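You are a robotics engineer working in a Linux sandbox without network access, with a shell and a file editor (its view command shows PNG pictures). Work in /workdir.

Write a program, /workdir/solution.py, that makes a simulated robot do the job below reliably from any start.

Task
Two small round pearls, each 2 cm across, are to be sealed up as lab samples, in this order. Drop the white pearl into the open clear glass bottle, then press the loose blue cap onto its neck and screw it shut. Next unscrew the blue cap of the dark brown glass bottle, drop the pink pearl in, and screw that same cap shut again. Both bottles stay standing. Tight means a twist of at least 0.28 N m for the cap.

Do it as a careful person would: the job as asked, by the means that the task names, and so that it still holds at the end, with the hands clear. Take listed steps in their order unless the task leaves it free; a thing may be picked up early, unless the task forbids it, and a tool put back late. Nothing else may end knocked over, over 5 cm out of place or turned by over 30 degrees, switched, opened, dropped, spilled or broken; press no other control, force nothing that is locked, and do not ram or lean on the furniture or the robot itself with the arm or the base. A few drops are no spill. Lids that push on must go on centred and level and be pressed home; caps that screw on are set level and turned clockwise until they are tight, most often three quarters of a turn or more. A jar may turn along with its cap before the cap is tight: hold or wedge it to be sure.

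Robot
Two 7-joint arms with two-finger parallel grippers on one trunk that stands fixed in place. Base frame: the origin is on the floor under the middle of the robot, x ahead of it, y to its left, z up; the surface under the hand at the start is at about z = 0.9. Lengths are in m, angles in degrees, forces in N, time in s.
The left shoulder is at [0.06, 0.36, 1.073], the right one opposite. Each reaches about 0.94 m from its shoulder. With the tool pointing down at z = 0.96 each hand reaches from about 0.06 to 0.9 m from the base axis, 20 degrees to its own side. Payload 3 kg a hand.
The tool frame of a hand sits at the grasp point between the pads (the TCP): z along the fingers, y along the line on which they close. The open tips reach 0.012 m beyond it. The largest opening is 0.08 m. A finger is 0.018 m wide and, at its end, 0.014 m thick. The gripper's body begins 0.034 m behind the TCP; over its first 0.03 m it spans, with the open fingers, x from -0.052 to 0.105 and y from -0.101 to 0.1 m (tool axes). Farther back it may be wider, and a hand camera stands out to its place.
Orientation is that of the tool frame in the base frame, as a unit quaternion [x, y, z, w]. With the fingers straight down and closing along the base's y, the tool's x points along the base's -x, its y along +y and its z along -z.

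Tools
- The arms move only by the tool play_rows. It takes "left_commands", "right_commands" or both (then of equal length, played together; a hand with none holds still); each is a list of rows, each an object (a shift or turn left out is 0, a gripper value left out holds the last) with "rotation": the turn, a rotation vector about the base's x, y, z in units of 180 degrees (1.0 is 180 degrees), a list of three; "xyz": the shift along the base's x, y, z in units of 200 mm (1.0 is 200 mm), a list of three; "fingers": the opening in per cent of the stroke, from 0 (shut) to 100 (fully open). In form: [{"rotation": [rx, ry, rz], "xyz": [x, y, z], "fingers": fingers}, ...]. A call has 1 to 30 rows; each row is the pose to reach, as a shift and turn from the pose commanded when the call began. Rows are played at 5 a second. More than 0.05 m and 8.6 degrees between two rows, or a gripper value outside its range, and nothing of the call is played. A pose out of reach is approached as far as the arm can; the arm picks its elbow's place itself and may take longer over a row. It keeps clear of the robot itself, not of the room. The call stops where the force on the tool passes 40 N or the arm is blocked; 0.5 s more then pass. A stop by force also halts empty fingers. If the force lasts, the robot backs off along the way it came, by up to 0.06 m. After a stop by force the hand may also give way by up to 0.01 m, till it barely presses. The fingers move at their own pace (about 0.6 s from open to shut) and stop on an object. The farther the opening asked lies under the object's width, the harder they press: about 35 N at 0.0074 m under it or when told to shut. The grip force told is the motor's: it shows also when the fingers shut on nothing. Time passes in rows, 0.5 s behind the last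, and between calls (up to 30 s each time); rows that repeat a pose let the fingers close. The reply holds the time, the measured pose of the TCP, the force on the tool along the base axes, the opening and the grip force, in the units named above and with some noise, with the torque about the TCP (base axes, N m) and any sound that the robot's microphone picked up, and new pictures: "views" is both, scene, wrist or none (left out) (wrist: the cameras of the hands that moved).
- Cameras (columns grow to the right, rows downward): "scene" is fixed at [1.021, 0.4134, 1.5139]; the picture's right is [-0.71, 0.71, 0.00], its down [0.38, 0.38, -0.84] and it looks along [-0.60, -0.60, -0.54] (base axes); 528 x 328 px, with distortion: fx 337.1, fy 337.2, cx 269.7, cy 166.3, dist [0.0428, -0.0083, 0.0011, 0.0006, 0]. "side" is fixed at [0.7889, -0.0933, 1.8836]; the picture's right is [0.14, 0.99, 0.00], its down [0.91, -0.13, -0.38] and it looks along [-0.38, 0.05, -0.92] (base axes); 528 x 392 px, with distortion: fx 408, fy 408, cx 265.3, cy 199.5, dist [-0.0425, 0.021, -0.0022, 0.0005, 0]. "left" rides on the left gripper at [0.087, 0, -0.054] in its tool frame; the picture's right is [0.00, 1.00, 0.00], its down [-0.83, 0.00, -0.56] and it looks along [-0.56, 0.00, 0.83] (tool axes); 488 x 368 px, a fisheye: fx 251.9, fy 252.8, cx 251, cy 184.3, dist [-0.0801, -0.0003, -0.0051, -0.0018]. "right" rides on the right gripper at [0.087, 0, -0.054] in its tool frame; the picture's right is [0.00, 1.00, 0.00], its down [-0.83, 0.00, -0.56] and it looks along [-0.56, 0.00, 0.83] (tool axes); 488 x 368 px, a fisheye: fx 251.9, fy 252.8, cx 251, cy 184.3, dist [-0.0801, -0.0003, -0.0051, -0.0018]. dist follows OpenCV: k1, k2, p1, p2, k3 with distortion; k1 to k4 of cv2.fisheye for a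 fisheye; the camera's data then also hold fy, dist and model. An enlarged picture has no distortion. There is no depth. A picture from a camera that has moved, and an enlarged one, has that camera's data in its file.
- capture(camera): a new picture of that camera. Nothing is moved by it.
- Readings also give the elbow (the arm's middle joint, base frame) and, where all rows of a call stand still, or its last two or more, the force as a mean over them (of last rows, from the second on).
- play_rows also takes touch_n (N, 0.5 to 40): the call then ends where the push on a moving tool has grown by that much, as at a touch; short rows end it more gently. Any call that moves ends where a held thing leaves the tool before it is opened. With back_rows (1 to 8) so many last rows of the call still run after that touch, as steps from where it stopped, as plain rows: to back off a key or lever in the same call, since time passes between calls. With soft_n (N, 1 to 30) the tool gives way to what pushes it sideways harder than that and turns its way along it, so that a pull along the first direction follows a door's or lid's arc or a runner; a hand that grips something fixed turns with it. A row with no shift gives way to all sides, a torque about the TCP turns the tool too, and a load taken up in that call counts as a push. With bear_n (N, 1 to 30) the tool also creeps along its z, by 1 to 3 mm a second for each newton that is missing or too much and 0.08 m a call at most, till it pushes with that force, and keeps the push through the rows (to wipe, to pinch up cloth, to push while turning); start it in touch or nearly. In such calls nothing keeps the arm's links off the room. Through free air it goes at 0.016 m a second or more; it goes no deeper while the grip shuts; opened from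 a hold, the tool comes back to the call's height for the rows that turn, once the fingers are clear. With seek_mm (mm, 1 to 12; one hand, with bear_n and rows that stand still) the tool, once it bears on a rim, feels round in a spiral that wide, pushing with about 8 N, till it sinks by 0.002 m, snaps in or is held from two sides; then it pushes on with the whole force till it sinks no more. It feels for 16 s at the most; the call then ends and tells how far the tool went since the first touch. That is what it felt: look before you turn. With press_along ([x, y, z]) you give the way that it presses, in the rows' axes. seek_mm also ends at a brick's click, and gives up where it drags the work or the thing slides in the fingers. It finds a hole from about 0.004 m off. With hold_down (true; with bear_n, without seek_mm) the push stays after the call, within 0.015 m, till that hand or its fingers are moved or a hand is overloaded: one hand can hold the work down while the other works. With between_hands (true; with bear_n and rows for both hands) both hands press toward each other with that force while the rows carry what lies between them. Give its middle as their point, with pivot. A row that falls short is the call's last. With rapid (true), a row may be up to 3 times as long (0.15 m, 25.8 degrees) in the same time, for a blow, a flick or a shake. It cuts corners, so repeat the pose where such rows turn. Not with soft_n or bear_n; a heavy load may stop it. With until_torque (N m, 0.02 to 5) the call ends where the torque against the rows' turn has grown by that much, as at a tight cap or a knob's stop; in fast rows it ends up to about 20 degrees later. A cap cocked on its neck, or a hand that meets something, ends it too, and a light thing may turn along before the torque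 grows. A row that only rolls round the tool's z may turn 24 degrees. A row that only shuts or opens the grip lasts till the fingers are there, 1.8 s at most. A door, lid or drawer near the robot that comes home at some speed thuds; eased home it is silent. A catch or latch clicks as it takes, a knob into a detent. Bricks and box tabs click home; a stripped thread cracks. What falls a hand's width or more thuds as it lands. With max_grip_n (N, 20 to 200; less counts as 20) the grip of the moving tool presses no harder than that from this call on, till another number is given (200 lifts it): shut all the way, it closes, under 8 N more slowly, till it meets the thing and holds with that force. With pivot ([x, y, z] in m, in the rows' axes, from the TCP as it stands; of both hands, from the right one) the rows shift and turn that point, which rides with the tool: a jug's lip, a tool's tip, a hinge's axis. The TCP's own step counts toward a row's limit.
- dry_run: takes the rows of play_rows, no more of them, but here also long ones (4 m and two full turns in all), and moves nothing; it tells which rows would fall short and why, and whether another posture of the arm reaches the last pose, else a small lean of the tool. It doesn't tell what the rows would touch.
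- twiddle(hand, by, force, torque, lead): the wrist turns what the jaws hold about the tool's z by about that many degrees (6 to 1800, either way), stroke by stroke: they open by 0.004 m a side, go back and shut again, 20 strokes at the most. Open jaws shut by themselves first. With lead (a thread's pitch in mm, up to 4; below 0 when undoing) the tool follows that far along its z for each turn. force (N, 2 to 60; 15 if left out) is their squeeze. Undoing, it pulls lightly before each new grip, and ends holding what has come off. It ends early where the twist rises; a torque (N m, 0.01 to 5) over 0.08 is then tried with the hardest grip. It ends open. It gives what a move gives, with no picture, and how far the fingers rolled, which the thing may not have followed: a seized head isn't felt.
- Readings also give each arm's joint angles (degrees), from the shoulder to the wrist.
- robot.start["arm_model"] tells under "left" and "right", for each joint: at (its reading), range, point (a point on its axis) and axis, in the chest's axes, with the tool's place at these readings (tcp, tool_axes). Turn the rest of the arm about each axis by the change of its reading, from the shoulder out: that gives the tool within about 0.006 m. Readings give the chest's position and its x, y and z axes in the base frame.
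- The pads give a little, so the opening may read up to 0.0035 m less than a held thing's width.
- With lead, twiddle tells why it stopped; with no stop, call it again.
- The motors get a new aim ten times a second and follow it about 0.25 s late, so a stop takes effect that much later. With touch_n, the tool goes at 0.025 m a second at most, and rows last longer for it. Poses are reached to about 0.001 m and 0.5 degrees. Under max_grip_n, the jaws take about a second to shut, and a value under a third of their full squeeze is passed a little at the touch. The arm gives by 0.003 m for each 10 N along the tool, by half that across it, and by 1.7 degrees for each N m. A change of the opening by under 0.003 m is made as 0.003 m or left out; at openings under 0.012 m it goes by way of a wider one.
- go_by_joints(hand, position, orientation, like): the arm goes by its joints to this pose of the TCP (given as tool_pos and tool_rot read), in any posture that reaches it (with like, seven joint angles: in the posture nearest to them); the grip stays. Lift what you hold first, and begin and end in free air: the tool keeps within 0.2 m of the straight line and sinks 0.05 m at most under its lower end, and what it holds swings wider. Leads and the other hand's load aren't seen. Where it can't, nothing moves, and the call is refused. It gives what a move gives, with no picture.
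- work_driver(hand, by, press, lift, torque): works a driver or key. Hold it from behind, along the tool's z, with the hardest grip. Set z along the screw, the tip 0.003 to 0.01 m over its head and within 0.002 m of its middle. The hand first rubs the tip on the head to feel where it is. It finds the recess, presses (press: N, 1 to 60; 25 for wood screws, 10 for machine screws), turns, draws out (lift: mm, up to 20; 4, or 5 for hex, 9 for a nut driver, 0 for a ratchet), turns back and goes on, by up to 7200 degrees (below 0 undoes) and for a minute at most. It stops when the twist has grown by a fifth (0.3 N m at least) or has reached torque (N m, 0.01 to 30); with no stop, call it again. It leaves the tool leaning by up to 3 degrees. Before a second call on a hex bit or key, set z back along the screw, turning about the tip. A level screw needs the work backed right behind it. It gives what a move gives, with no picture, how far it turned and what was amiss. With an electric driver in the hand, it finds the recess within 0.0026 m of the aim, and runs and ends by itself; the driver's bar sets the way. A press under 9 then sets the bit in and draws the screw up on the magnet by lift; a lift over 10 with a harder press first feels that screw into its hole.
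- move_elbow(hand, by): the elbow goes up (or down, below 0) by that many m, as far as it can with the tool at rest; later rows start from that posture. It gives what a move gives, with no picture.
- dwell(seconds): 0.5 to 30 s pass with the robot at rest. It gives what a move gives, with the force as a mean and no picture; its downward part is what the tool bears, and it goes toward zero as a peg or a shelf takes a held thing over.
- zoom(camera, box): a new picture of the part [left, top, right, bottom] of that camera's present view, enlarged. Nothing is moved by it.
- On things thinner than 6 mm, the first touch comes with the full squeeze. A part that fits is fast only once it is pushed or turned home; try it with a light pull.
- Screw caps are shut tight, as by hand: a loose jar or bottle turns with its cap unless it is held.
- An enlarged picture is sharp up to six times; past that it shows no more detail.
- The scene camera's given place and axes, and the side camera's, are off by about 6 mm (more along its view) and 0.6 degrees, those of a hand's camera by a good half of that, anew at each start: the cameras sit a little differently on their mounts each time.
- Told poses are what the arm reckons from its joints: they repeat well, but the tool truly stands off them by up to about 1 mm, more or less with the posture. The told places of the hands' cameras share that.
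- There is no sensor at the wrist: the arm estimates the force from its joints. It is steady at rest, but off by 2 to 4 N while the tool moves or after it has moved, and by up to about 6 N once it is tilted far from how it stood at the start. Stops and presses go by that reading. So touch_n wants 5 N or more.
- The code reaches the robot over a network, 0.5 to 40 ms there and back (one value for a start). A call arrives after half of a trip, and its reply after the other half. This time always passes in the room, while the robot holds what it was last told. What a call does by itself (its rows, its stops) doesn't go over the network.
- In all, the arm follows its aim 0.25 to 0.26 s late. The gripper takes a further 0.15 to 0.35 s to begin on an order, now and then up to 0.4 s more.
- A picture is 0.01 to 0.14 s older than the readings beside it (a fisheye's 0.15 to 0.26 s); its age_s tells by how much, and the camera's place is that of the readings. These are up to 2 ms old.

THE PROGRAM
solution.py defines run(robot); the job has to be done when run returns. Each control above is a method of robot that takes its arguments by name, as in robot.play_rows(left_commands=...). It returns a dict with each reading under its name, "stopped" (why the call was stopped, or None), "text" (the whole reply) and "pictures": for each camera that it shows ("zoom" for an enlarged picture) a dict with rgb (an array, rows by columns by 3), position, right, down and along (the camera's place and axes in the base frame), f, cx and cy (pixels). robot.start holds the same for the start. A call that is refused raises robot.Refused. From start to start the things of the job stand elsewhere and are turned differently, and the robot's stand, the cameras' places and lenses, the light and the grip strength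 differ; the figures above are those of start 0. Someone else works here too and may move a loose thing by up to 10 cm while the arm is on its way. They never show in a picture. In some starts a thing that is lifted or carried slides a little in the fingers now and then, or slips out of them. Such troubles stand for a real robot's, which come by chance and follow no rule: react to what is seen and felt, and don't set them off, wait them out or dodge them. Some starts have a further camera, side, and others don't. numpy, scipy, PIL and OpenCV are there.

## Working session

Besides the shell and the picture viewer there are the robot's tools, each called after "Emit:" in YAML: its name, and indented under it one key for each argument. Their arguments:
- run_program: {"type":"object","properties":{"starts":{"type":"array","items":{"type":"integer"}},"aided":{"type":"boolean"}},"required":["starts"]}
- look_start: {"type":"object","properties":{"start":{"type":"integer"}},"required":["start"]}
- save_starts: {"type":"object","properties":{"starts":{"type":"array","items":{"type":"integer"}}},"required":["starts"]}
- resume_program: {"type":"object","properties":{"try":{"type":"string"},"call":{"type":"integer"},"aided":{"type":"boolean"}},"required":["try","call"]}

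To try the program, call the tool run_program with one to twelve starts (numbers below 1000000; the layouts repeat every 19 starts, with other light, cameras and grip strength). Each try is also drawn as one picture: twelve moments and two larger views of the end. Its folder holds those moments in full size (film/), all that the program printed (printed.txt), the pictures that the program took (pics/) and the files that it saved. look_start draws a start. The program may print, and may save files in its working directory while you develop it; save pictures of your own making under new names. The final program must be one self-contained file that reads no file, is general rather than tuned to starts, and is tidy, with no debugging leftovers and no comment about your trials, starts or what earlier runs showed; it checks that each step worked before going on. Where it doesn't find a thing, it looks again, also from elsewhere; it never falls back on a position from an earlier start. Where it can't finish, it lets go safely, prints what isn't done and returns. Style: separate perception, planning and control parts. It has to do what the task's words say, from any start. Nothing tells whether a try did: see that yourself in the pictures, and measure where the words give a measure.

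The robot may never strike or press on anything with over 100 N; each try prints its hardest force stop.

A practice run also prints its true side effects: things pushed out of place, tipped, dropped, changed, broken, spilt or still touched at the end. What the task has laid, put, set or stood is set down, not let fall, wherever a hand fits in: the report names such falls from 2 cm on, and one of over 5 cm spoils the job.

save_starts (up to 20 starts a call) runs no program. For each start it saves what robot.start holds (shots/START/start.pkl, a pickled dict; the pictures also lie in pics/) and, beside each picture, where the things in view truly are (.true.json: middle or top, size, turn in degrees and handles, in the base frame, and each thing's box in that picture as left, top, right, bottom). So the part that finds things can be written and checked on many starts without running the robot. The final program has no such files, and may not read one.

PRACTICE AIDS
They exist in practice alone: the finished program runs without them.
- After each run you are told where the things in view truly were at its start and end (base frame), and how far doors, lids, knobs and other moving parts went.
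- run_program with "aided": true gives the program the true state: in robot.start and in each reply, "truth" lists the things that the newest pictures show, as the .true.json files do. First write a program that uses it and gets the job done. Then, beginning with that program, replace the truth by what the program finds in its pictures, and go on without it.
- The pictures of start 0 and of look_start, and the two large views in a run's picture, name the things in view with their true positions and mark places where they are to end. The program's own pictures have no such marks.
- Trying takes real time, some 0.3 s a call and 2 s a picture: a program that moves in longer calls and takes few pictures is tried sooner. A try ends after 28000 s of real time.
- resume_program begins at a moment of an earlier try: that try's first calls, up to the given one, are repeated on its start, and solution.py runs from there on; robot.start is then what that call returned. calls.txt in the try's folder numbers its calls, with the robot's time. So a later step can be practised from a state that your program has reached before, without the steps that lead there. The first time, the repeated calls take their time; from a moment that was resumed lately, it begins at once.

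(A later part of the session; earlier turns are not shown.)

```bash
cd /workdir && cat > dev/lg.sh <<'E'
#!/bin/bash
# lg.sh run from to [width]
awk -F'[][]' -v a=$2 -v b=$3 '{split($2,x," "); if (x[1]>=a && x[1]<=b) print}' /workdir/runs/$1/log.txt | sed 's/ like \[[^]]*\]//; s/stopped in row/row/' | cut -c1-${4:-230}
E
chmod +x dev/lg.sh; grep -v "^\[[0-9]* [0-9]*s\] \(pl\|go\) " runs/015_start1/log.txt | grep -v ">> approach\|<< approach" | head -110 | cut -c1-200
```

```text
[0 0s] >> let_go
[2 4s] >> survey clear bottle brown bottle cap white pearl pink pearl
[7 6s] see mouth exp [0.65  0.086] range 0.53 [0.6512 0.0877] dz -7.3 true [0.658, 0.087, 0.968] tilt 0 ERR [-6.8  0.7]
[8 6s] see capped exp [0.544 0.142] range 0.46 [0.5382 0.1473] dz -2.5 true [0.544, 0.147, 1.029] tilt 0 ERR [-5.8  0.3]
[9 6s] see cap exp [ 0.708 -0.272] range 0.87 [ 0.7019 -0.2659] dz -14.9 true [0.544, 0.147, 1.029] tilt 0 ERR [ 157.9 -412.9]
[10 6s] see white exp [ 0.552 -0.288] range 0.51 NONE true [0.552, -0.287, 0.906] tilt 0 
[11 6s] see white exp [ 0.552 -0.288] range 0.84 [ 0.5457 -0.2843] dz -30.9 true [0.552, -0.287, 0.906] tilt 0 ERR [-6.3  2.7]
[12 6s] see pink exp [0.746 0.058] range 0.74 [0.752  0.0588] dz -6.1 true [0.745, 0.06, 0.906] tilt 0 ERR [ 7.  -1.2]
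[12 6s] >> calibrate left
[15 10s] see capped exp [0.5382 0.1473] range 0.18 [0.5389 0.1471] dz -1.1 true [0.544, 0.147, 1.029] tilt 0 ERR [-5.1  0.1]
[18 12s] see capped exp [0.5389 0.1471] range 0.17 [0.539 0.147] dz -1.1 true [0.544, 0.147, 1.029] tilt 0 ERR [-5.  0.]
[21 16s] see capped exp [0.539 0.147] range 0.17 [0.5445 0.1506] dz -1.2 true [0.544, 0.147, 1.029] tilt 0 ERR [0.5 3.6]
[24 18s] see capped exp [0.539 0.147] range 0.13 [0.5445 0.1507] dz -1.9 true [0.544, 0.147, 1.029] tilt 0 ERR [0.5 3.7]
[27 26s] see capped exp [0.539 0.147] range 0.13 [0.5432 0.1384] dz -3.0 true [0.544, 0.147, 1.029] tilt 0 ERR [-0.8 -8.6]
[30 28s] see capped exp [0.539 0.147] range 0.14 [0.543  0.1386] dz -2.8 true [0.544, 0.147, 1.029] tilt 0 ERR [-1.  -8.4]
[34 39s] << calibrate [1.7 4.1 0.3] [0.3  0.02 0.04]
[34 39s] >> calibrate right
[37 42s] see capped exp [0.539 0.147] range 0.18 [0.5481 0.1488] dz 0.1 true [0.544, 0.147, 1.029] tilt 0 ERR [4.1 1.8]
[40 44s] see capped exp [0.5481 0.1488] range 0.17 [0.5478 0.1489] dz 0.2 true [0.544, 0.147, 1.029] tilt 0 ERR [3.8 1.9]
[43 48s] see capped exp [0.5478 0.1489] range 0.17 [0.5465 0.1445] dz -0.1 true [0.544, 0.147, 1.029] tilt 0 ERR [ 2.5 -2.5]
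[46 50s] see capped exp [0.5478 0.1489] range 0.13 [0.5463 0.1443] dz -0.6 true [0.544, 0.147, 1.029] tilt 0 ERR [ 2.3 -2.7]
[49 54s] see capped exp [0.5478 0.1489] range 0.13 [0.5422 0.1449] dz 0.1 true [0.544, 0.147, 1.029] tilt 0 ERR [-1.8 -2.1]
[52 56s] see capped exp [0.5478 0.1489] range 0.13 [0.5423 0.1453] dz -0.2 true [0.544, 0.147, 1.029] tilt 0 ERR [-1.7 -1.7]
[56 64s] << calibrate [ 2.1 -2.4 -1.8] [-0.01  0.06  0.08]
[56 64s] >> let_go
[56 64s] >> drop white pearl clear bottle
[56 64s] >> survey white pearl clear bottle
[61 66s] see mouth exp [0.658 0.084] range 0.53 [0.6596 0.0857] dz -2.5 true [0.658, 0.087, 0.968] tilt 0 ERR [ 1.6 -1.3]
[62 66s] see capped exp [0.546 0.144] range 0.46 [0.545  0.1465] dz 1.2 true [0.544, 0.147, 1.029] tilt 0 ERR [ 1.  -0.5]
[63 66s] see cap exp [ 0.712 -0.272] range 0.58 [ 0.7116 -0.2704] dz -0.3 true [0.544, 0.147, 1.029] tilt 0 ERR [ 167.6 -417.4]
[64 66s] see white exp [ 0.552 -0.288] range 0.51 NONE true [0.552, -0.287, 0.906] tilt 0 
[65 66s] see white exp [ 0.552 -0.288] range 0.85 [ 0.5528 -0.2889] dz -32.4 true [0.552, -0.287, 0.906] tilt 0 ERR [ 0.8 -1.9]
[66 66s] see pink exp [0.746 0.058] range 0.68 [0.7471 0.0591] dz -21.7 true [0.745, 0.06, 0.906] tilt 0 ERR [ 2.1 -0.9]
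[66 66s] >> pick right white pearl
[70 74s] see white exp [ 0.5528 -0.2889] range 0.28 [ 0.5525 -0.2864] dz 4.4 true [0.552, -0.287, 0.906] tilt 0 ERR [0.5 0.6]
[73 77s] see white exp [ 0.5525 -0.2864] range 0.14 [ 0.5531 -0.2866] dz 2.2 true [0.552, -0.287, 0.906] tilt 0 ERR [1.1 0.4]
[81 90s] see mouth exp [0.6596 0.0857] range 0.16 [0.659  0.0875] dz -0.0 true [0.658, 0.087, 0.968] tilt 0 ERR [1.  0.5]
[84 92s] see mouth exp [0.659  0.0875] range 0.12 [0.6592 0.0876] dz 0.1 true [0.658, 0.087, 0.968] tilt 0 ERR [1.2 0.6]
[88 97s] >> peek right white pearl clear bottle
[91 103s] inside True {'name': 'coin pearl', 'centre': [0.645, 0.084, 0.911], 'size': [0.021, 0.02, 0.012], 'yaw': -98.0, 'tilt': 0, 'foot_top_z': [0.905, 0.917]}
[91 103s] >> let_go
[93 109s] >> close clear bottle
[93 109s] >> survey clear bottle
[97 110s] see mouth exp [0.658 0.084] range 0.53 [0.6596 0.0856] dz -2.5 true [0.658, 0.087, 0.968] tilt 0 ERR [ 1.6 -1.4]
[98 110s] see capped exp [0.546 0.144] range 0.46 [0.545  0.1465] dz 1.2 true [0.544, 0.147, 1.029] tilt 0 ERR [ 1.  -0.5]
[99 110s] see cap exp [ 0.712 -0.272] range 0.58 [ 0.7111 -0.2707] dz -0.9 true [0.544, 0.147, 1.029] tilt 0 ERR [ 167.1 -417.7]
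[100 110s] see pink exp [0.746 0.058] range 0.74 [0.7475 0.0595] dz -9.6 true [0.745, 0.06, 0.906] tilt 0 ERR [ 2.5 -0.5]
[100 110s] >> hold clear bottle
[100 110s] >> carry clear bottle
[104 139s] see mouth exp [0.6596 0.0856] range 0.16 [0.6592 0.0849] dz 0.5 true [0.658, 0.087, 0.968] tilt 0 ERR [ 1.2 -2.1]
[107 141s] see mouth exp [0.6592 0.0849] range 0.12 [0.6596 0.0845] dz 1.3 true [0.658, 0.087, 0.968] tilt 0 ERR [ 1.6 -2.5]
[116 160s] >> survey clear bottle
[120 161s] see mouth exp [ 0.63 -0.02] range 0.56 [ 0.6311 -0.019 ] dz -1.3 true [0.629, -0.019, 0.968] tilt 0 ERR [ 2.1 -0. ]
[121 161s] see capped exp [0.546 0.144] range 0.46 [0.5449 0.1466] dz 1.1 true [0.544, 0.147, 1.029] tilt 0 ERR [ 0.9 -0.4]
[122 161s] see cap exp [ 0.712 -0.272] range 0.58 [ 0.711  -0.2706] dz -1.1 true [0.544, 0.147, 1.029] tilt 0 ERR [ 167.  -417.6]
[123 161s] see pink exp [0.746 0.058] range 0.68 [0.7462 0.0593] dz -8.1 true [0.745, 0.06, 0.906] tilt 0 ERR [ 1.2 -0.7]
[127 175s] see mouth exp [ 0.6311 -0.019 ] range 0.22 [ 0.6267 -0.0207] dz -1.6 true [0.629, -0.019, 0.968] tilt 0 ERR [-2.3 -1.7]
[130 177s] see mouth exp [ 0.6267 -0.0207] range 0.15 [ 0.6266 -0.0208] dz -1.2 true [0.629, -0.019, 0.968] tilt 0 ERR [-2.4 -1.8]
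[133 186s] >> pick right cap
[137 192s] see cap exp [ 0.711  -0.2706] range 0.27 [ 0.7107 -0.2698] dz 0.9 true [0.71, -0.27, 0.913] tilt 0 ERR [0.7 0.2]
[140 194s] see cap exp [ 0.7107 -0.2698] range 0.14 [ 0.7104 -0.2698] dz -0.0 true [0.71, -0.27, 0.913] tilt 0 ERR [0.4 0.2]
[144 201s] PRINT Trying to screw the loose cap onto the clear bottle: the cap slipped out of the right hand.
[144 201s] >> let_go
[154 218s] >> close clear bottle
[154 218s] >> survey clear bottle
[159 220s] see mouth exp [ 0.63  -0.022] range 0.56 [ 0.6311 -0.0196] dz -1.3 true [0.629, -0.02, 0.968] tilt 0 ERR [2.1 0.4]
[160 220s] see capped exp [0.546 0.144] range 0.46 [0.545  0.1465] dz 0.9 true [0.544, 0.147, 1.029] tilt 0 ERR [ 1.  -0.5]
[161 220s] see cap exp [ 0.598 -0.294] range 0.52 [ 0.5989 -0.293 ] dz 1.7 true [0.597, -0.293, 0.913] tilt 180 ERR [1.9 0. ]
[162 220s] see pink exp [0.746 0.058] range 0.68 [0.7467 0.0593] dz -9.3 true [0.745, 0.06, 0.906] tilt 0 ERR [ 1.7 -0.7]
[162 220s] >> hold clear bottle
[166 234s] see mouth exp [ 0.6311 -0.0196] range 0.22 [ 0.6268 -0.0214] dz -1.5 true [0.629, -0.02, 0.968] tilt 0 ERR [-2.2 -1.4]
[169 236s] see mouth exp [ 0.6268 -0.0214] range 0.15 [ 0.6266 -0.0214] dz -1.1 true [0.629, -0.02, 0.968] tilt 0 ERR [-2.4 -1.4]
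[173 245s] >> pick right cap
[177 249s] see cap exp [ 0.5989 -0.293 ] range 0.27 [ 0.5985 -0.2929] dz 2.0 true [0.597, -0.293, 0.913] tilt 180 ERR [1.5 0.1]
[180 252s] see cap exp [ 0.5985 -0.2929] range 0.15 [ 0.5988 -0.2928] dz 0.7 true [0.597, -0.293, 0.913] tilt 180 ERR [1.8 0.2]
[187 265s] see mouth exp [ 0.6266 -0.0214] range 0.16 [ 0.6326 -0.0205] dz 1.7 true [0.63, -0.021, 0.969] tilt 2 ERR [2.6 0.5]
[188 266s] >> seat right clear bottle
[190 267s] inhand [ 0.6349 -0.0203  1.0618] tool [ 2.1  0.1 -1.2] lean 1.0 true [0.635, -0.02, 1.061] tilt 180
[197 290s] PRINT Trying to screw the loose cap onto the clear bottle: the cap does not go down over the neck.
[197 290s] >> let_go
[199 292s] >> put_down right
[203 297s] inhand [ 0.7212 -0.1702  0.9702] tool [ 1.3 -0.2 -1.1] lean 0.8 true [0.721, -0.17, 0.97] tilt 180
[216 321s] >> close clear bottle
[216 321s] >> survey clear bottle
[221 323s] see mouth exp [ 0.63  -0.022] range 0.56 [ 0.631  -0.0207] dz -1.1 true [0.628, -0.021, 0.968] tilt 0 ERR [3.  0.3]
[222 323s] see capped exp [0.546 0.144] range 0.46 [0.5451 0.1464] dz 1.4 true [0.544, 0.147, 1.029] tilt 0 ERR [ 1.1 -0.6]
[223 323s] see cap exp [ 0.72  -0.174] range 0.61 [ 0.722  -0.1705] dz -0.9 true [0.544, 0.147, 1.029] tilt 0 ERR [ 178.  -317.5]
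[224 323s] see pink exp [0.746 0.058] range 0.68 [0.7467 0.059 ] dz -8.3 true [0.745, 0.06, 0.906] tilt 0 ERR [ 1.7 -1. ]
[224 323s] >> hold clear bottle
[228 334s] see mouth exp [ 0.631  -0.0207] range 0.22 [ 0.6263 -0.0227] dz -1.6 true [0.628, -0.021, 0.968] tilt 0 ERR [-1.7 -1.7]
[231 336s] see mouth exp [ 0.6263 -0.0227] range 0.15 [ 0.6261 -0.0229] dz -1.2 true [0.628, -0.021, 0.968] tilt 0 ERR [-1.9 -1.9]
[234 345s] >> pick right cap
[238 350s] see cap exp [ 0.722  -0.1705] range 0.27 [ 0.7205 -0.1703] dz 1.5 true [0.72, -0.17, 0.913] tilt 180 ERR [ 0.5 -0.3]
[241 353s] see cap exp [ 0.7205 -0.1703] range 0.14 [ 0.7209 -0.1697] dz 0.5 true [0.72, -0.17, 0.913] tilt 180 ERR [0.9 0.3]
[249 368s] see mouth exp [ 0.6261 -0.0229] range 0.16 [ 0.6288 -0.0217] dz 0.1 true [0.628, -0.022, 0.968] tilt 0 ERR [0.8 0.3]
[250 368s] >> seat right clear bottle
[252 369s] inhand [ 0.6308 -0.0216  1.0619] tool [ 2.   0.1 -0.9] lean 0.6 true [0.63, -0.021, 1.061] tilt 180
[255 390s] PRINT Trying to screw the loose cap onto the clear bottle: the cap does not go down over the neck.
[255 390s] >> let_go
[257 392s] >> put_down right
[261 398s] inhand [ 0.6014 -0.2007  0.9693] tool [ 1.1 -0.8 -1.1] lean 1.3 true [0.601, -0.201, 0.968] tilt 179
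[274 420s] >> close clear bottle
[274 420s] >> survey clear bottle
[279 422s] see mouth exp [ 0.63  -0.024] range 0.56 [ 0.6309 -0.0217] dz -1.3 true [0.628, -0.022, 0.968] tilt 0 ERR [2.9 0.3]
[280 422s] see capped exp [0.546 0.144] range 0.46 [0.5451 0.1463] dz 1.2 true [0.544, 0.147, 1.029] tilt 0 ERR [ 1.1 -0.7]
[281 422s] see cap exp [ 0.6   -0.202] range 0.79 [ 0.6005 -0.2024] dz -23.0 true [0.544, 0.147, 1.029] tilt 0 ERR [  56.5 -349.4]
[282 422s] see pink exp [0.746 0.058] range 0.68 [0.7467 0.0589] dz -7.9 true [0.745, 0.06, 0.906] tilt 0 ERR [ 1.7 -1.1]
[282 422s] >> hold clear bottle
[286 440s] see mouth exp [ 0.6309 -0.0217] range 0.22 [ 0.6267 -0.0231] dz -2.1 true [0.628, -0.022, 0.968] tilt 0 ERR [-1.3 -1.1]
[289 442s] see mouth exp [ 0.6267 -0.0231] range 0.15 [ 0.6263 -0.0233] dz -1.4 true [0.628, -0.022, 0.968] tilt 0 ERR [-1.7 -1.3]
```

View /workdir/runs/015_start1/film.png

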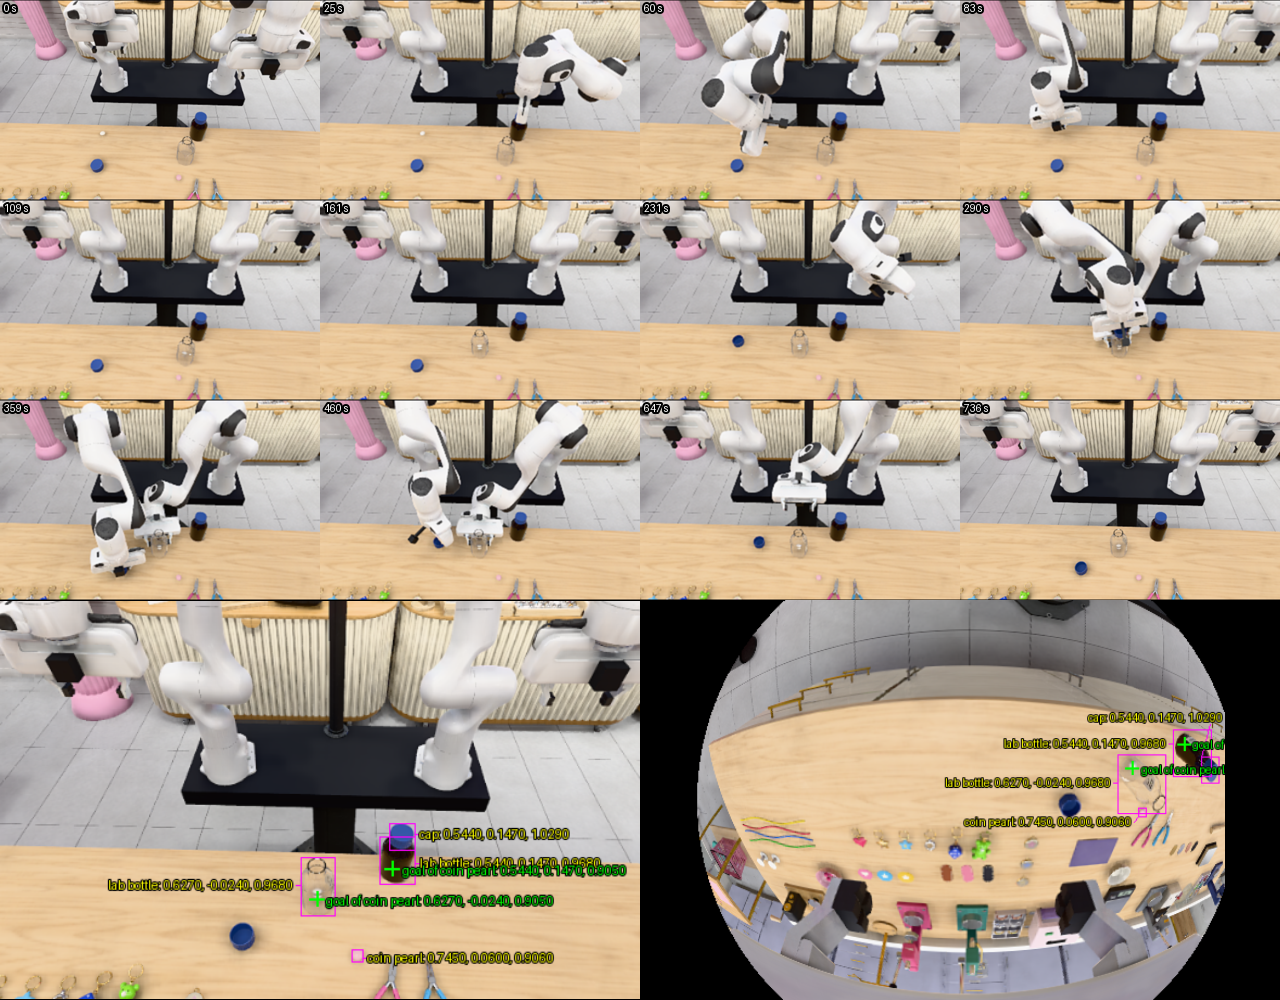

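```bash
cd /workdir && dev/lg.sh 015_start1 12 56; dev/lg.sh 015_start1 100 150 330
```

```text
[12 6s] see pink exp [0.746 0.058] range 0.74 [0.752  0.0588] dz -6.1 true [0.745, 0.06, 0.906] tilt 0 ERR [ 7.  -1.2]
[12 6s] >> calibrate left
[12 6s] >> approach left brown bottle
[13 9s] go l [0.5381, 0.1475, 1.1365] yaw -29.9 F [0.7, -0.1, 0.2] Tz -0.16 -0.09 w 0.0799 g 0.1 q [9, -7, 15, 116, 2, 70, -7]    
[15 10s] see capped exp [0.5382 0.1473] range 0.18 [0.5389 0.1471] dz -1.1 true [0.544, 0.147, 1.029] tilt 0 ERR [-5.1  0.1]
[16 11s] pl l [0.5386, 0.147, 1.1264] yaw -29.9 F [0.1, -0.3, 0.2] Tz -0.07 -0.12 w 0.0799 g 0.1 q [9, -6, 15, 117, 2, 69, -7]     
[18 12s] see capped exp [0.5389 0.1471] range 0.17 [0.539 0.147] dz -1.1 true [0.544, 0.147, 1.029] tilt 0 ERR [-5.  0.]
[18 12s] << approach cost 0.7
[19 15s] pl l [0.5389, 0.1464, 1.1257] yaw -120.4 F [-0.7, 0.4, 0.7] Tz 0.01 -0.13 w 0.0799 g 0.0 q [13, -6, 10, 117, 1, 69, -97]     
[21 16s] see capped exp [0.539 0.147] range 0.17 [0.5445 0.1506] dz -1.2 true [0.544, 0.147, 1.029] tilt 0 ERR [0.5 3.6]
[22 17s] pl l [0.539, 0.1465, 1.0761] yaw -120.3 F [-0.4, -0.1, 0.8] Tz -0.03 -0.1 w 0.0799 g 0.0 q [13, -4, 11, 123, 1, 62, -97]     
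[24 18s] see capped exp [0.539 0.147] range 0.13 [0.5445 0.1507] dz -1.9 true [0.544, 0.147, 1.029] tilt 0 ERR [0.5 3.7]
[25 25s] pl l [0.5382, 0.1465, 1.075] yaw 77.2 F [-0.7, 0.5, 1.0] Tz -0.05 -0.16 w 0.0799 g 0.1 q [139, -99, -58, 116, -84, 122, -209]     
[27 26s] see capped exp [0.539 0.147] range 0.13 [0.5432 0.1384] dz -3.0 true [0.544, 0.147, 1.029] tilt 0 ERR [-0.8 -8.6]
[28 27s] pl l [0.5367, 0.1469, 1.0781] yaw 77.2 F [0.4, -0.2, -1.2] Tz -0.08 -0.19 w 0.0799 g 0.0 q [139, -98, -58, 115, -83, 122, -209]     
[30 28s] see capped exp [0.539 0.147] range 0.14 [0.543  0.1386] dz -2.8 true [0.544, 0.147, 1.029] tilt 0 ERR [-1.  -8.4]
[31 30s] pl l [0.5391, 0.148, 1.136] yaw 77.2 F [0.2, 0.8, -0.3] Tz -0.01 -0.18 w 0.0799 g 0.1 q [143, -94, -52, 109, -80, 126, -209]     
[32 33s] go l [0.4515, 0.3989, 1.3546] yaw 175.2 F [-0.2, -1.0, -0.4] Tz 0.11 -0.08 w 0.0799 g 0.0 q [50, -45, -32, 111, -24, 92, -166]    
[33 36s] go l [0.3697, 0.3777, 1.4196] yaw -94.1 F [0.6, -0.8, -1.4] Tz -0.11 -0.11 w 0.0799 g 0.1 q [42, -45, -17, 106, -26, 106, -74]    
[34 39s] go l [0.4804, 0.3959, 1.3225] yaw 0.2 F [-0.6, -0.3, 0.7] Tz -0.03 -0.09 w 0.0799 g 0.1 q [-5, -21, 0, 103, 0, 98, -5]    
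[34 39s] << calibrate [1.7 4.1 0.3] [0.3  0.02 0.04]
[34 39s] >> calibrate right
[34 39s] >> approach right brown bottle
[35 41s] go r [0.5386, 0.1474, 1.1358] yaw 60.0 F [-0.3, -0.4, 0.8] Tz -0.06 -0.16 w 0.0799 g 0.0 q [44, 27, 4, 72, -2, 81, -12]    
[37 42s] see capped exp [0.539 0.147] range 0.18 [0.5481 0.1488] dz 0.1 true [0.544, 0.147, 1.029] tilt 0 ERR [4.1 1.8]
[38 43s] pl r [0.548, 0.1483, 1.1265] yaw 60.1 F [-0.1, -0.2, 0.7] Tz -0.12 -0.02 w 0.0799 g 0.0 q [44, 29, 3, 70, -2, 81, -13]     
[40 44s] see capped exp [0.5481 0.1488] range 0.17 [0.5478 0.1489] dz 0.2 true [0.544, 0.147, 1.029] tilt 0 ERR [3.8 1.9]
[40 44s] << approach cost 1.4
[41 47s] pl r [0.5482, 0.1487, 1.1258] yaw -30.3 F [-1.6, -1.0, 0.1] Tz -0.06 0.04 w 0.0799 g 0.1 q [52, 29, -8, 70, 4, 81, 75]     
[43 48s] see capped exp [0.5478 0.1489] range 0.17 [0.5465 0.1445] dz -0.1 true [0.544, 0.147, 1.029] tilt 0 ERR [ 2.5 -2.5]
[44 49s] pl r [0.5473, 0.1492, 1.0757] yaw -30.1 F [0.4, 1.3, 0.1] Tz -0.1 0.01 w 0.0799 g 0.0 q [52, 29, -7, 77, 4, 74, 74]     
[46 50s] see capped exp [0.5478 0.1489] range 0.13 [0.5463 0.1443] dz -0.6 true [0.544, 0.147, 1.029] tilt 0 ERR [ 2.3 -2.7]
[47 53s] pl r [0.5483, 0.148, 1.0759] yaw -102.6 F [-1.6, 0.3, 2.3] Tz -0.07 -0.16 w 0.0799 g 0.0 q [91, 76, -102, 72, 80, 106, 119]     
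[49 54s] see capped exp [0.5478 0.1489] range 0.13 [0.5422 0.1449] dz 0.1 true [0.544, 0.147, 1.029] tilt 0 ERR [-1.8 -2.1]
[50 55s] pl r [0.5481, 0.148, 1.0758] yaw -103.1 F [-1.4, -0.6, 1.8] Tz -0.1 -0.1 w 0.0799 g 0.0 q [90, 80, -107, 72, 85, 109, 119]     
[52 56s] see capped exp [0.5478 0.1489] range 0.13 [0.5423 0.1453] dz -0.2 true [0.544, 0.147, 1.029] tilt 0 ERR [-1.7 -1.7]
[53 58s] pl r [0.5444, 0.1496, 1.0865] yaw -102.5 F [-0.2, 0.3, 0.0] Tz -0.11 -0.11 w 0.0799 g 0.0 q [88, 83, -113, 71, 91, 114, 119]     
[54 60s] go r [0.6638, -0.1299, 1.103] yaw -95.6 F [-0.7, -0.1, -0.5] Tz -0.08 0.05 w 0.0799 g 0.0 q [65, 50, -81, 80, 65, 107, 89]    
[55 62s] go r [0.6344, -0.2853, 1.1527] yaw -69.5 F [-2.0, 1.8, -0.7] Tz 0.04 -0.13 w 0.0799 g 0.0 q [39, 22, -53, 88, 44, 105, 58]    
[56 64s] go r [0.4799, -0.3953, 1.3224] yaw 0.1 F [-1.4, 0.7, 0.7] Tz -0.13 -0.24 w 0.0799 g 0.0 q [-5, -21, 0, 104, 0, 98, -5]    
[56 64s] << calibrate [ 2.1 -2.4 -1.8] [-0.01  0.06  0.08]
[56 64s] >> let_go
[56 64s] >> drop white pearl clear bottle
[56 64s] >> survey white pearl clear bottle
[100 110s] see pink exp [0.746 0.058] range 0.74 [0.7475 0.0595] dz -9.6 true [0.745, 0.06, 0.906] tilt 0 ERR [ 2.5 -0.5]
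[100 110s] >> hold clear bottle
[100 110s] >> carry clear bottle
[100 110s] >> approach left clear bottle
[101 136s] pl l [0.4805, 0.3961, 1.3229] yaw 0.1 F [-0.1, 0.8, -0.1] Tz -0.1 0.04 w 0.0659 g 0.1 q [-5, -21, 0, 103, 0, 98, -5]     
[102 138s] go l [0.6598, 0.0853, 1.1156] yaw -30.0 F [0.0, 0.8, 0.4] Tz -0.15 -0.13 w 0.0659 g 0.0 q [22, 19, 3, 87, -1, 75, -5]    
[104 139s] see mouth exp [0.6596 0.0856] range 0.16 [0.6592 0.0849] dz 0.5 true [0.658, 0.087, 0.968] tilt 0 ERR [ 1.2 -2.1]
[105 140s] pl l [0.6589, 0.0849, 1.0666] yaw -30.0 F [0.7, -0.4, 0.0] Tz -0.01 -0.12 w 0.0659 g 0.1 q [22, 20, 3, 93, -1, 67, -5]     
[107 141s] see mouth exp [0.6592 0.0849] range 0.12 [0.6596 0.0845] dz 1.3 true [0.658, 0.087, 0.968] tilt 0 ERR [ 1.6 -2.5]
[107 141s] << approach cost 11.9
[108 144s] pl l [0.6599, 0.0846, 1.0286] yaw -30.0 F [-0.6, 0.4, 0.4] Tz -0.11 -0.16 w 0.0659 g 0.0 q [22, 22, 3, 95, -1, 63, -5]  {'touch_n': 10}   
[109 145s] pl l [0.6601, 0.0847, 1.0286] yaw -30.0 F [-0.4, 0.7, 0.3] Tz -0.1 -0.16 w 0.0368 g 34.3 q [22, 22, 3, 95, -1, 63, -5]  {'max_grip_n': 200}   
[110 146s] pl l [0.6601, 0.0839, 1.033] yaw -30.0 F [-1.5, 0.3, -3.9] Tz 0.0 -0.15 w 0.0368 g 34.1 q [22, 21, 3, 95, -1, 63, -4]     
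[111 151s] pl l [0.6292, -0.0211, 1.0347] yaw -30.0 F [0.4, 1.5, -3.1] Tz 0.05 -0.16 w 0.0361 g 31.8 q [29, 26, 6, 88, -3, 66, 6]  {'touch_n': 12}   
[112 153s] pl l [0.6298, -0.0213, 1.0293] yaw -30.0 F [-0.7, 0.9, -0.4] Tz 0.08 -0.16 w 0.0361 g 31.7 q [29, 26, 6, 88, -3, 65, 6]  {'touch_n': 7}   
[113 154s] pl l [0.6297, -0.021, 1.0284] yaw -29.9 F [-0.8, 1.4, 0.9] Tz -0.08 -0.16 w 0.0482 g 0.1 q [29, 26, 6, 88, -3, 66, 6]     
[114 156s] pl l [0.6292, -0.021, 1.1158] yaw -29.9 F [-1.2, 0.0, -0.9] Tz 0.01 -0.14 w 0.0482 g 0.0 q [29, 24, 6, 79, -3, 77, 6]     
[115 157s] pl l [0.6292, -0.021, 1.1157] yaw -29.9 F [-1.2, 0.1, -0.8] Tz -0.01 -0.13 w 0.0799 g 0.1 q [29, 24, 6, 79, -3, 77, 6]     
[116 160s] go l [0.4808, 0.3958, 1.3228] yaw -0.1 F [0.6, -0.4, -0.8] Tz 0.0 -0.1 w 0.0799 g 0.2 q [-5, -21, 0, 103, 0, 98, -5]    
[116 160s] >> survey clear bottle
[120 161s] see mouth exp [ 0.63 -0.02] range 0.56 [ 0.6311 -0.019 ] dz -1.3 true [0.629, -0.019, 0.968] tilt 0 ERR [ 2.1 -0. ]
[121 161s] see capped exp [0.546 0.144] range 0.46 [0.5449 0.1466] dz 1.1 true [0.544, 0.147, 1.029] tilt 0 ERR [ 0.9 -0.4]
[122 161s] see cap exp [ 0.712 -0.272] range 0.58 [ 0.711  -0.2706] dz -1.1 true [0.544, 0.147, 1.029] tilt 0 ERR [ 167.  -417.6]
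[123 161s] see pink exp [0.746 0.058] range 0.68 [0.7462 0.0593] dz -8.1 true [0.745, 0.06, 0.906] tilt 0 ERR [ 1.2 -0.7]
[123 161s] >> approach left clear bottle
[124 172s] go l [0.6039, 0.305, 1.244] yaw -76.8 F [-0.5, 0.9, -0.4] Tz -0.37 -0.18 w 0.0799 g 0.1 q [11, -7, 11, 112, -54, 80, -28]    
[125 174s] go l [0.5921, -0.0256, 1.1459] yaw -170.1 F [2.8, -0.2, -2.6] Tz -0.23 -0.12 w 0.0799 g 0.2 q [33, 7, 15, 120, -108, 63, -51]    
[127 175s] see mouth exp [ 0.6311 -0.019 ] range 0.22 [ 0.6267 -0.0207] dz -1.6 true [0.629, -0.019, 0.968] tilt 0 ERR [-2.3 -1.7]
[128 176s] pl l [0.5883, -0.0273, 1.0663] yaw -169.9 F [2.4, -0.8, -3.0] Tz -0.16 -0.1 w 0.0799 g 0.2 q [34, 14, 16, 122, -112, 68, -43]     
[130 177s] see mouth exp [ 0.6267 -0.0207] range 0.15 [ 0.6266 -0.0208] dz -1.2 true [0.629, -0.019, 0.968] tilt 0 ERR [-2.4 -1.8]
[130 177s] << approach cost 9.3
[131 182s] pl l [0.5881, -0.0275, 0.9577] yaw -170.1 F [1.7, -1.8, -1.6] Tz -0.24 -0.07 w 0.0799 g 0.0 q [36, 27, 14, 120, -117, 75, -33]  {'touch_n': 10}   
[132 184s] pl l [0.6226, -0.0211, 0.9576] yaw -170.0 F [1.0, -1.2, -2.8] Tz -0.12 -0.08 w 0.0799 g 0.0 q [34, 29, 13, 116, -120, 72, -33]  {'touch_n': 10}   
[133 186s] pl l [0.6228, -0.0214, 0.9585] yaw -169.9 F [1.0, -1.2, -3.3] Tz -0.21 -0.09 w 0.069 g 34.6 q [34, 29, 13, 116, -120, 72, -33]  {'max_grip_n': 200}   
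[133 186s] >> pick right cap
[133 186s] >> approach right cap
[134 188s] pl r [0.4801, -0.396, 1.3228] yaw 0.1 F [1.2, 1.5, 1.8] Tz -0.21 -0.09 w 0.065 g 0.0 q [-5, -21, 0, 104, 0, 97, -5]     
[135 190s] go r [0.7108, -0.2701, 1.1156] yaw 74.9 F [-0.6, -0.2, -0.4] Tz -0.15 0.0 w 0.065 g 0.0 q [7, 18, 1, 87, 0, 75, -67]    
[137 192s] see cap exp [ 0.711  -0.2706] range 0.27 [ 0.7107 -0.2698] dz 0.9 true [0.71, -0.27, 0.913] tilt 0 ERR [0.7 0.2]
[138 193s] pl r [0.7112, -0.2701, 0.9732] yaw 75.3 F [-0.9, -0.1, 2.1] Tz -0.14 -0.05 w 0.065 g 0.0 q [7, 24, 2, 100, -1, 56, -67]     
[140 194s] see cap exp [ 0.7107 -0.2698] range 0.14 [ 0.7104 -0.2698] dz -0.0 true [0.71, -0.27, 0.913] tilt 0 ERR [0.4 0.2]
[140 194s] << approach cost 2.1
[141 197s] pl r [0.7101, -0.2695, 0.9174] yaw 74.8 F [0.1, 0.9, 1.4] Tz -0.15 -0.01 w 0.065 g 0.1 q [6, 28, 2, 102, -1, 49, -67]  {'touch_n': 10}   
[142 199s] pl r [0.7101, -0.2696, 0.9177] yaw 74.7 F [-0.5, 0.7, 1.3] Tz -0.14 -0.01 w 0.0469 g 33.6 q [6, 28, 2, 102, -1, 50, -67]  {'max_grip_n': 200}   
[143 200s] pl r [0.7107, -0.2701, 0.9729] yaw 74.7 F [-0.7, 0.9, 2.5] Tz -0.16 -0.21 w 0.0469 g 34.2 q [6, 24, 2, 100, -1, 56, -67]     
[144 201s] pl r [0.7109, -0.2701, 1.0287] yaw 74.8 F [1.2, -0.1, -0.3] Tz -0.18 -0.2 w 0.037 g 0.1 q [6, 21, 2, 96, 0, 63, -67]    STOP row 4 (right hand): the held thing left the tool; the commanded pose is now the measured one 
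[144 201s] PRINT Trying to screw the loose cap onto the clear bottle: the cap slipped out of the right hand.
[144 201s] >> let_go
[145 203s] pl r [0.7109, -0.2701, 1.0285] yaw 74.8 F [1.3, -0.2, 0.1] Tz -0.15 -0.14 w 0.0489 g 0.1 q [6, 21, 2, 96, 0, 63, -67]     
[146 204s] pl r [0.7108, -0.2707, 1.1158] yaw 74.8 F [-0.3, 0.0, 0.5] Tz -0.16 -0.09 w 0.0489 g 0.1 q [6, 18, 2, 88, 0, 74, -67]     
[147 206s] pl r [0.7106, -0.2709, 1.1166] yaw 74.8 F [-0.2, 0.2, 1.0] Tz -0.17 -0.07 w 0.0799 g 0.0 q [6, 18, 2, 88, 0, 74, -67]     
[148 208s] go r [0.4795, -0.3958, 1.323] yaw 0.1 F [0.0, -1.8, 1.2] Tz -0.13 -0.08 w 0.0799 g 0.1 q [-5, -21, 0, 104, 0, 97, -5]    
[149 209s] pl l [0.6226, -0.0214, 0.9585] yaw -170.0 F [1.9, -1.1, -3.7] Tz -0.14 -0.08 w 0.0799 g 0.0 q [35, 29, 13, 116, -120, 72, -33]     
[150 210s] pl l [0.5882, -0.0269, 0.9572] yaw -170.1 F [3.2, -1.0, -4.4] Tz -0.27 -0.17 w 0.0799 g 0.1 q [36, 27, 14, 120, -117, 75, -32]     
```

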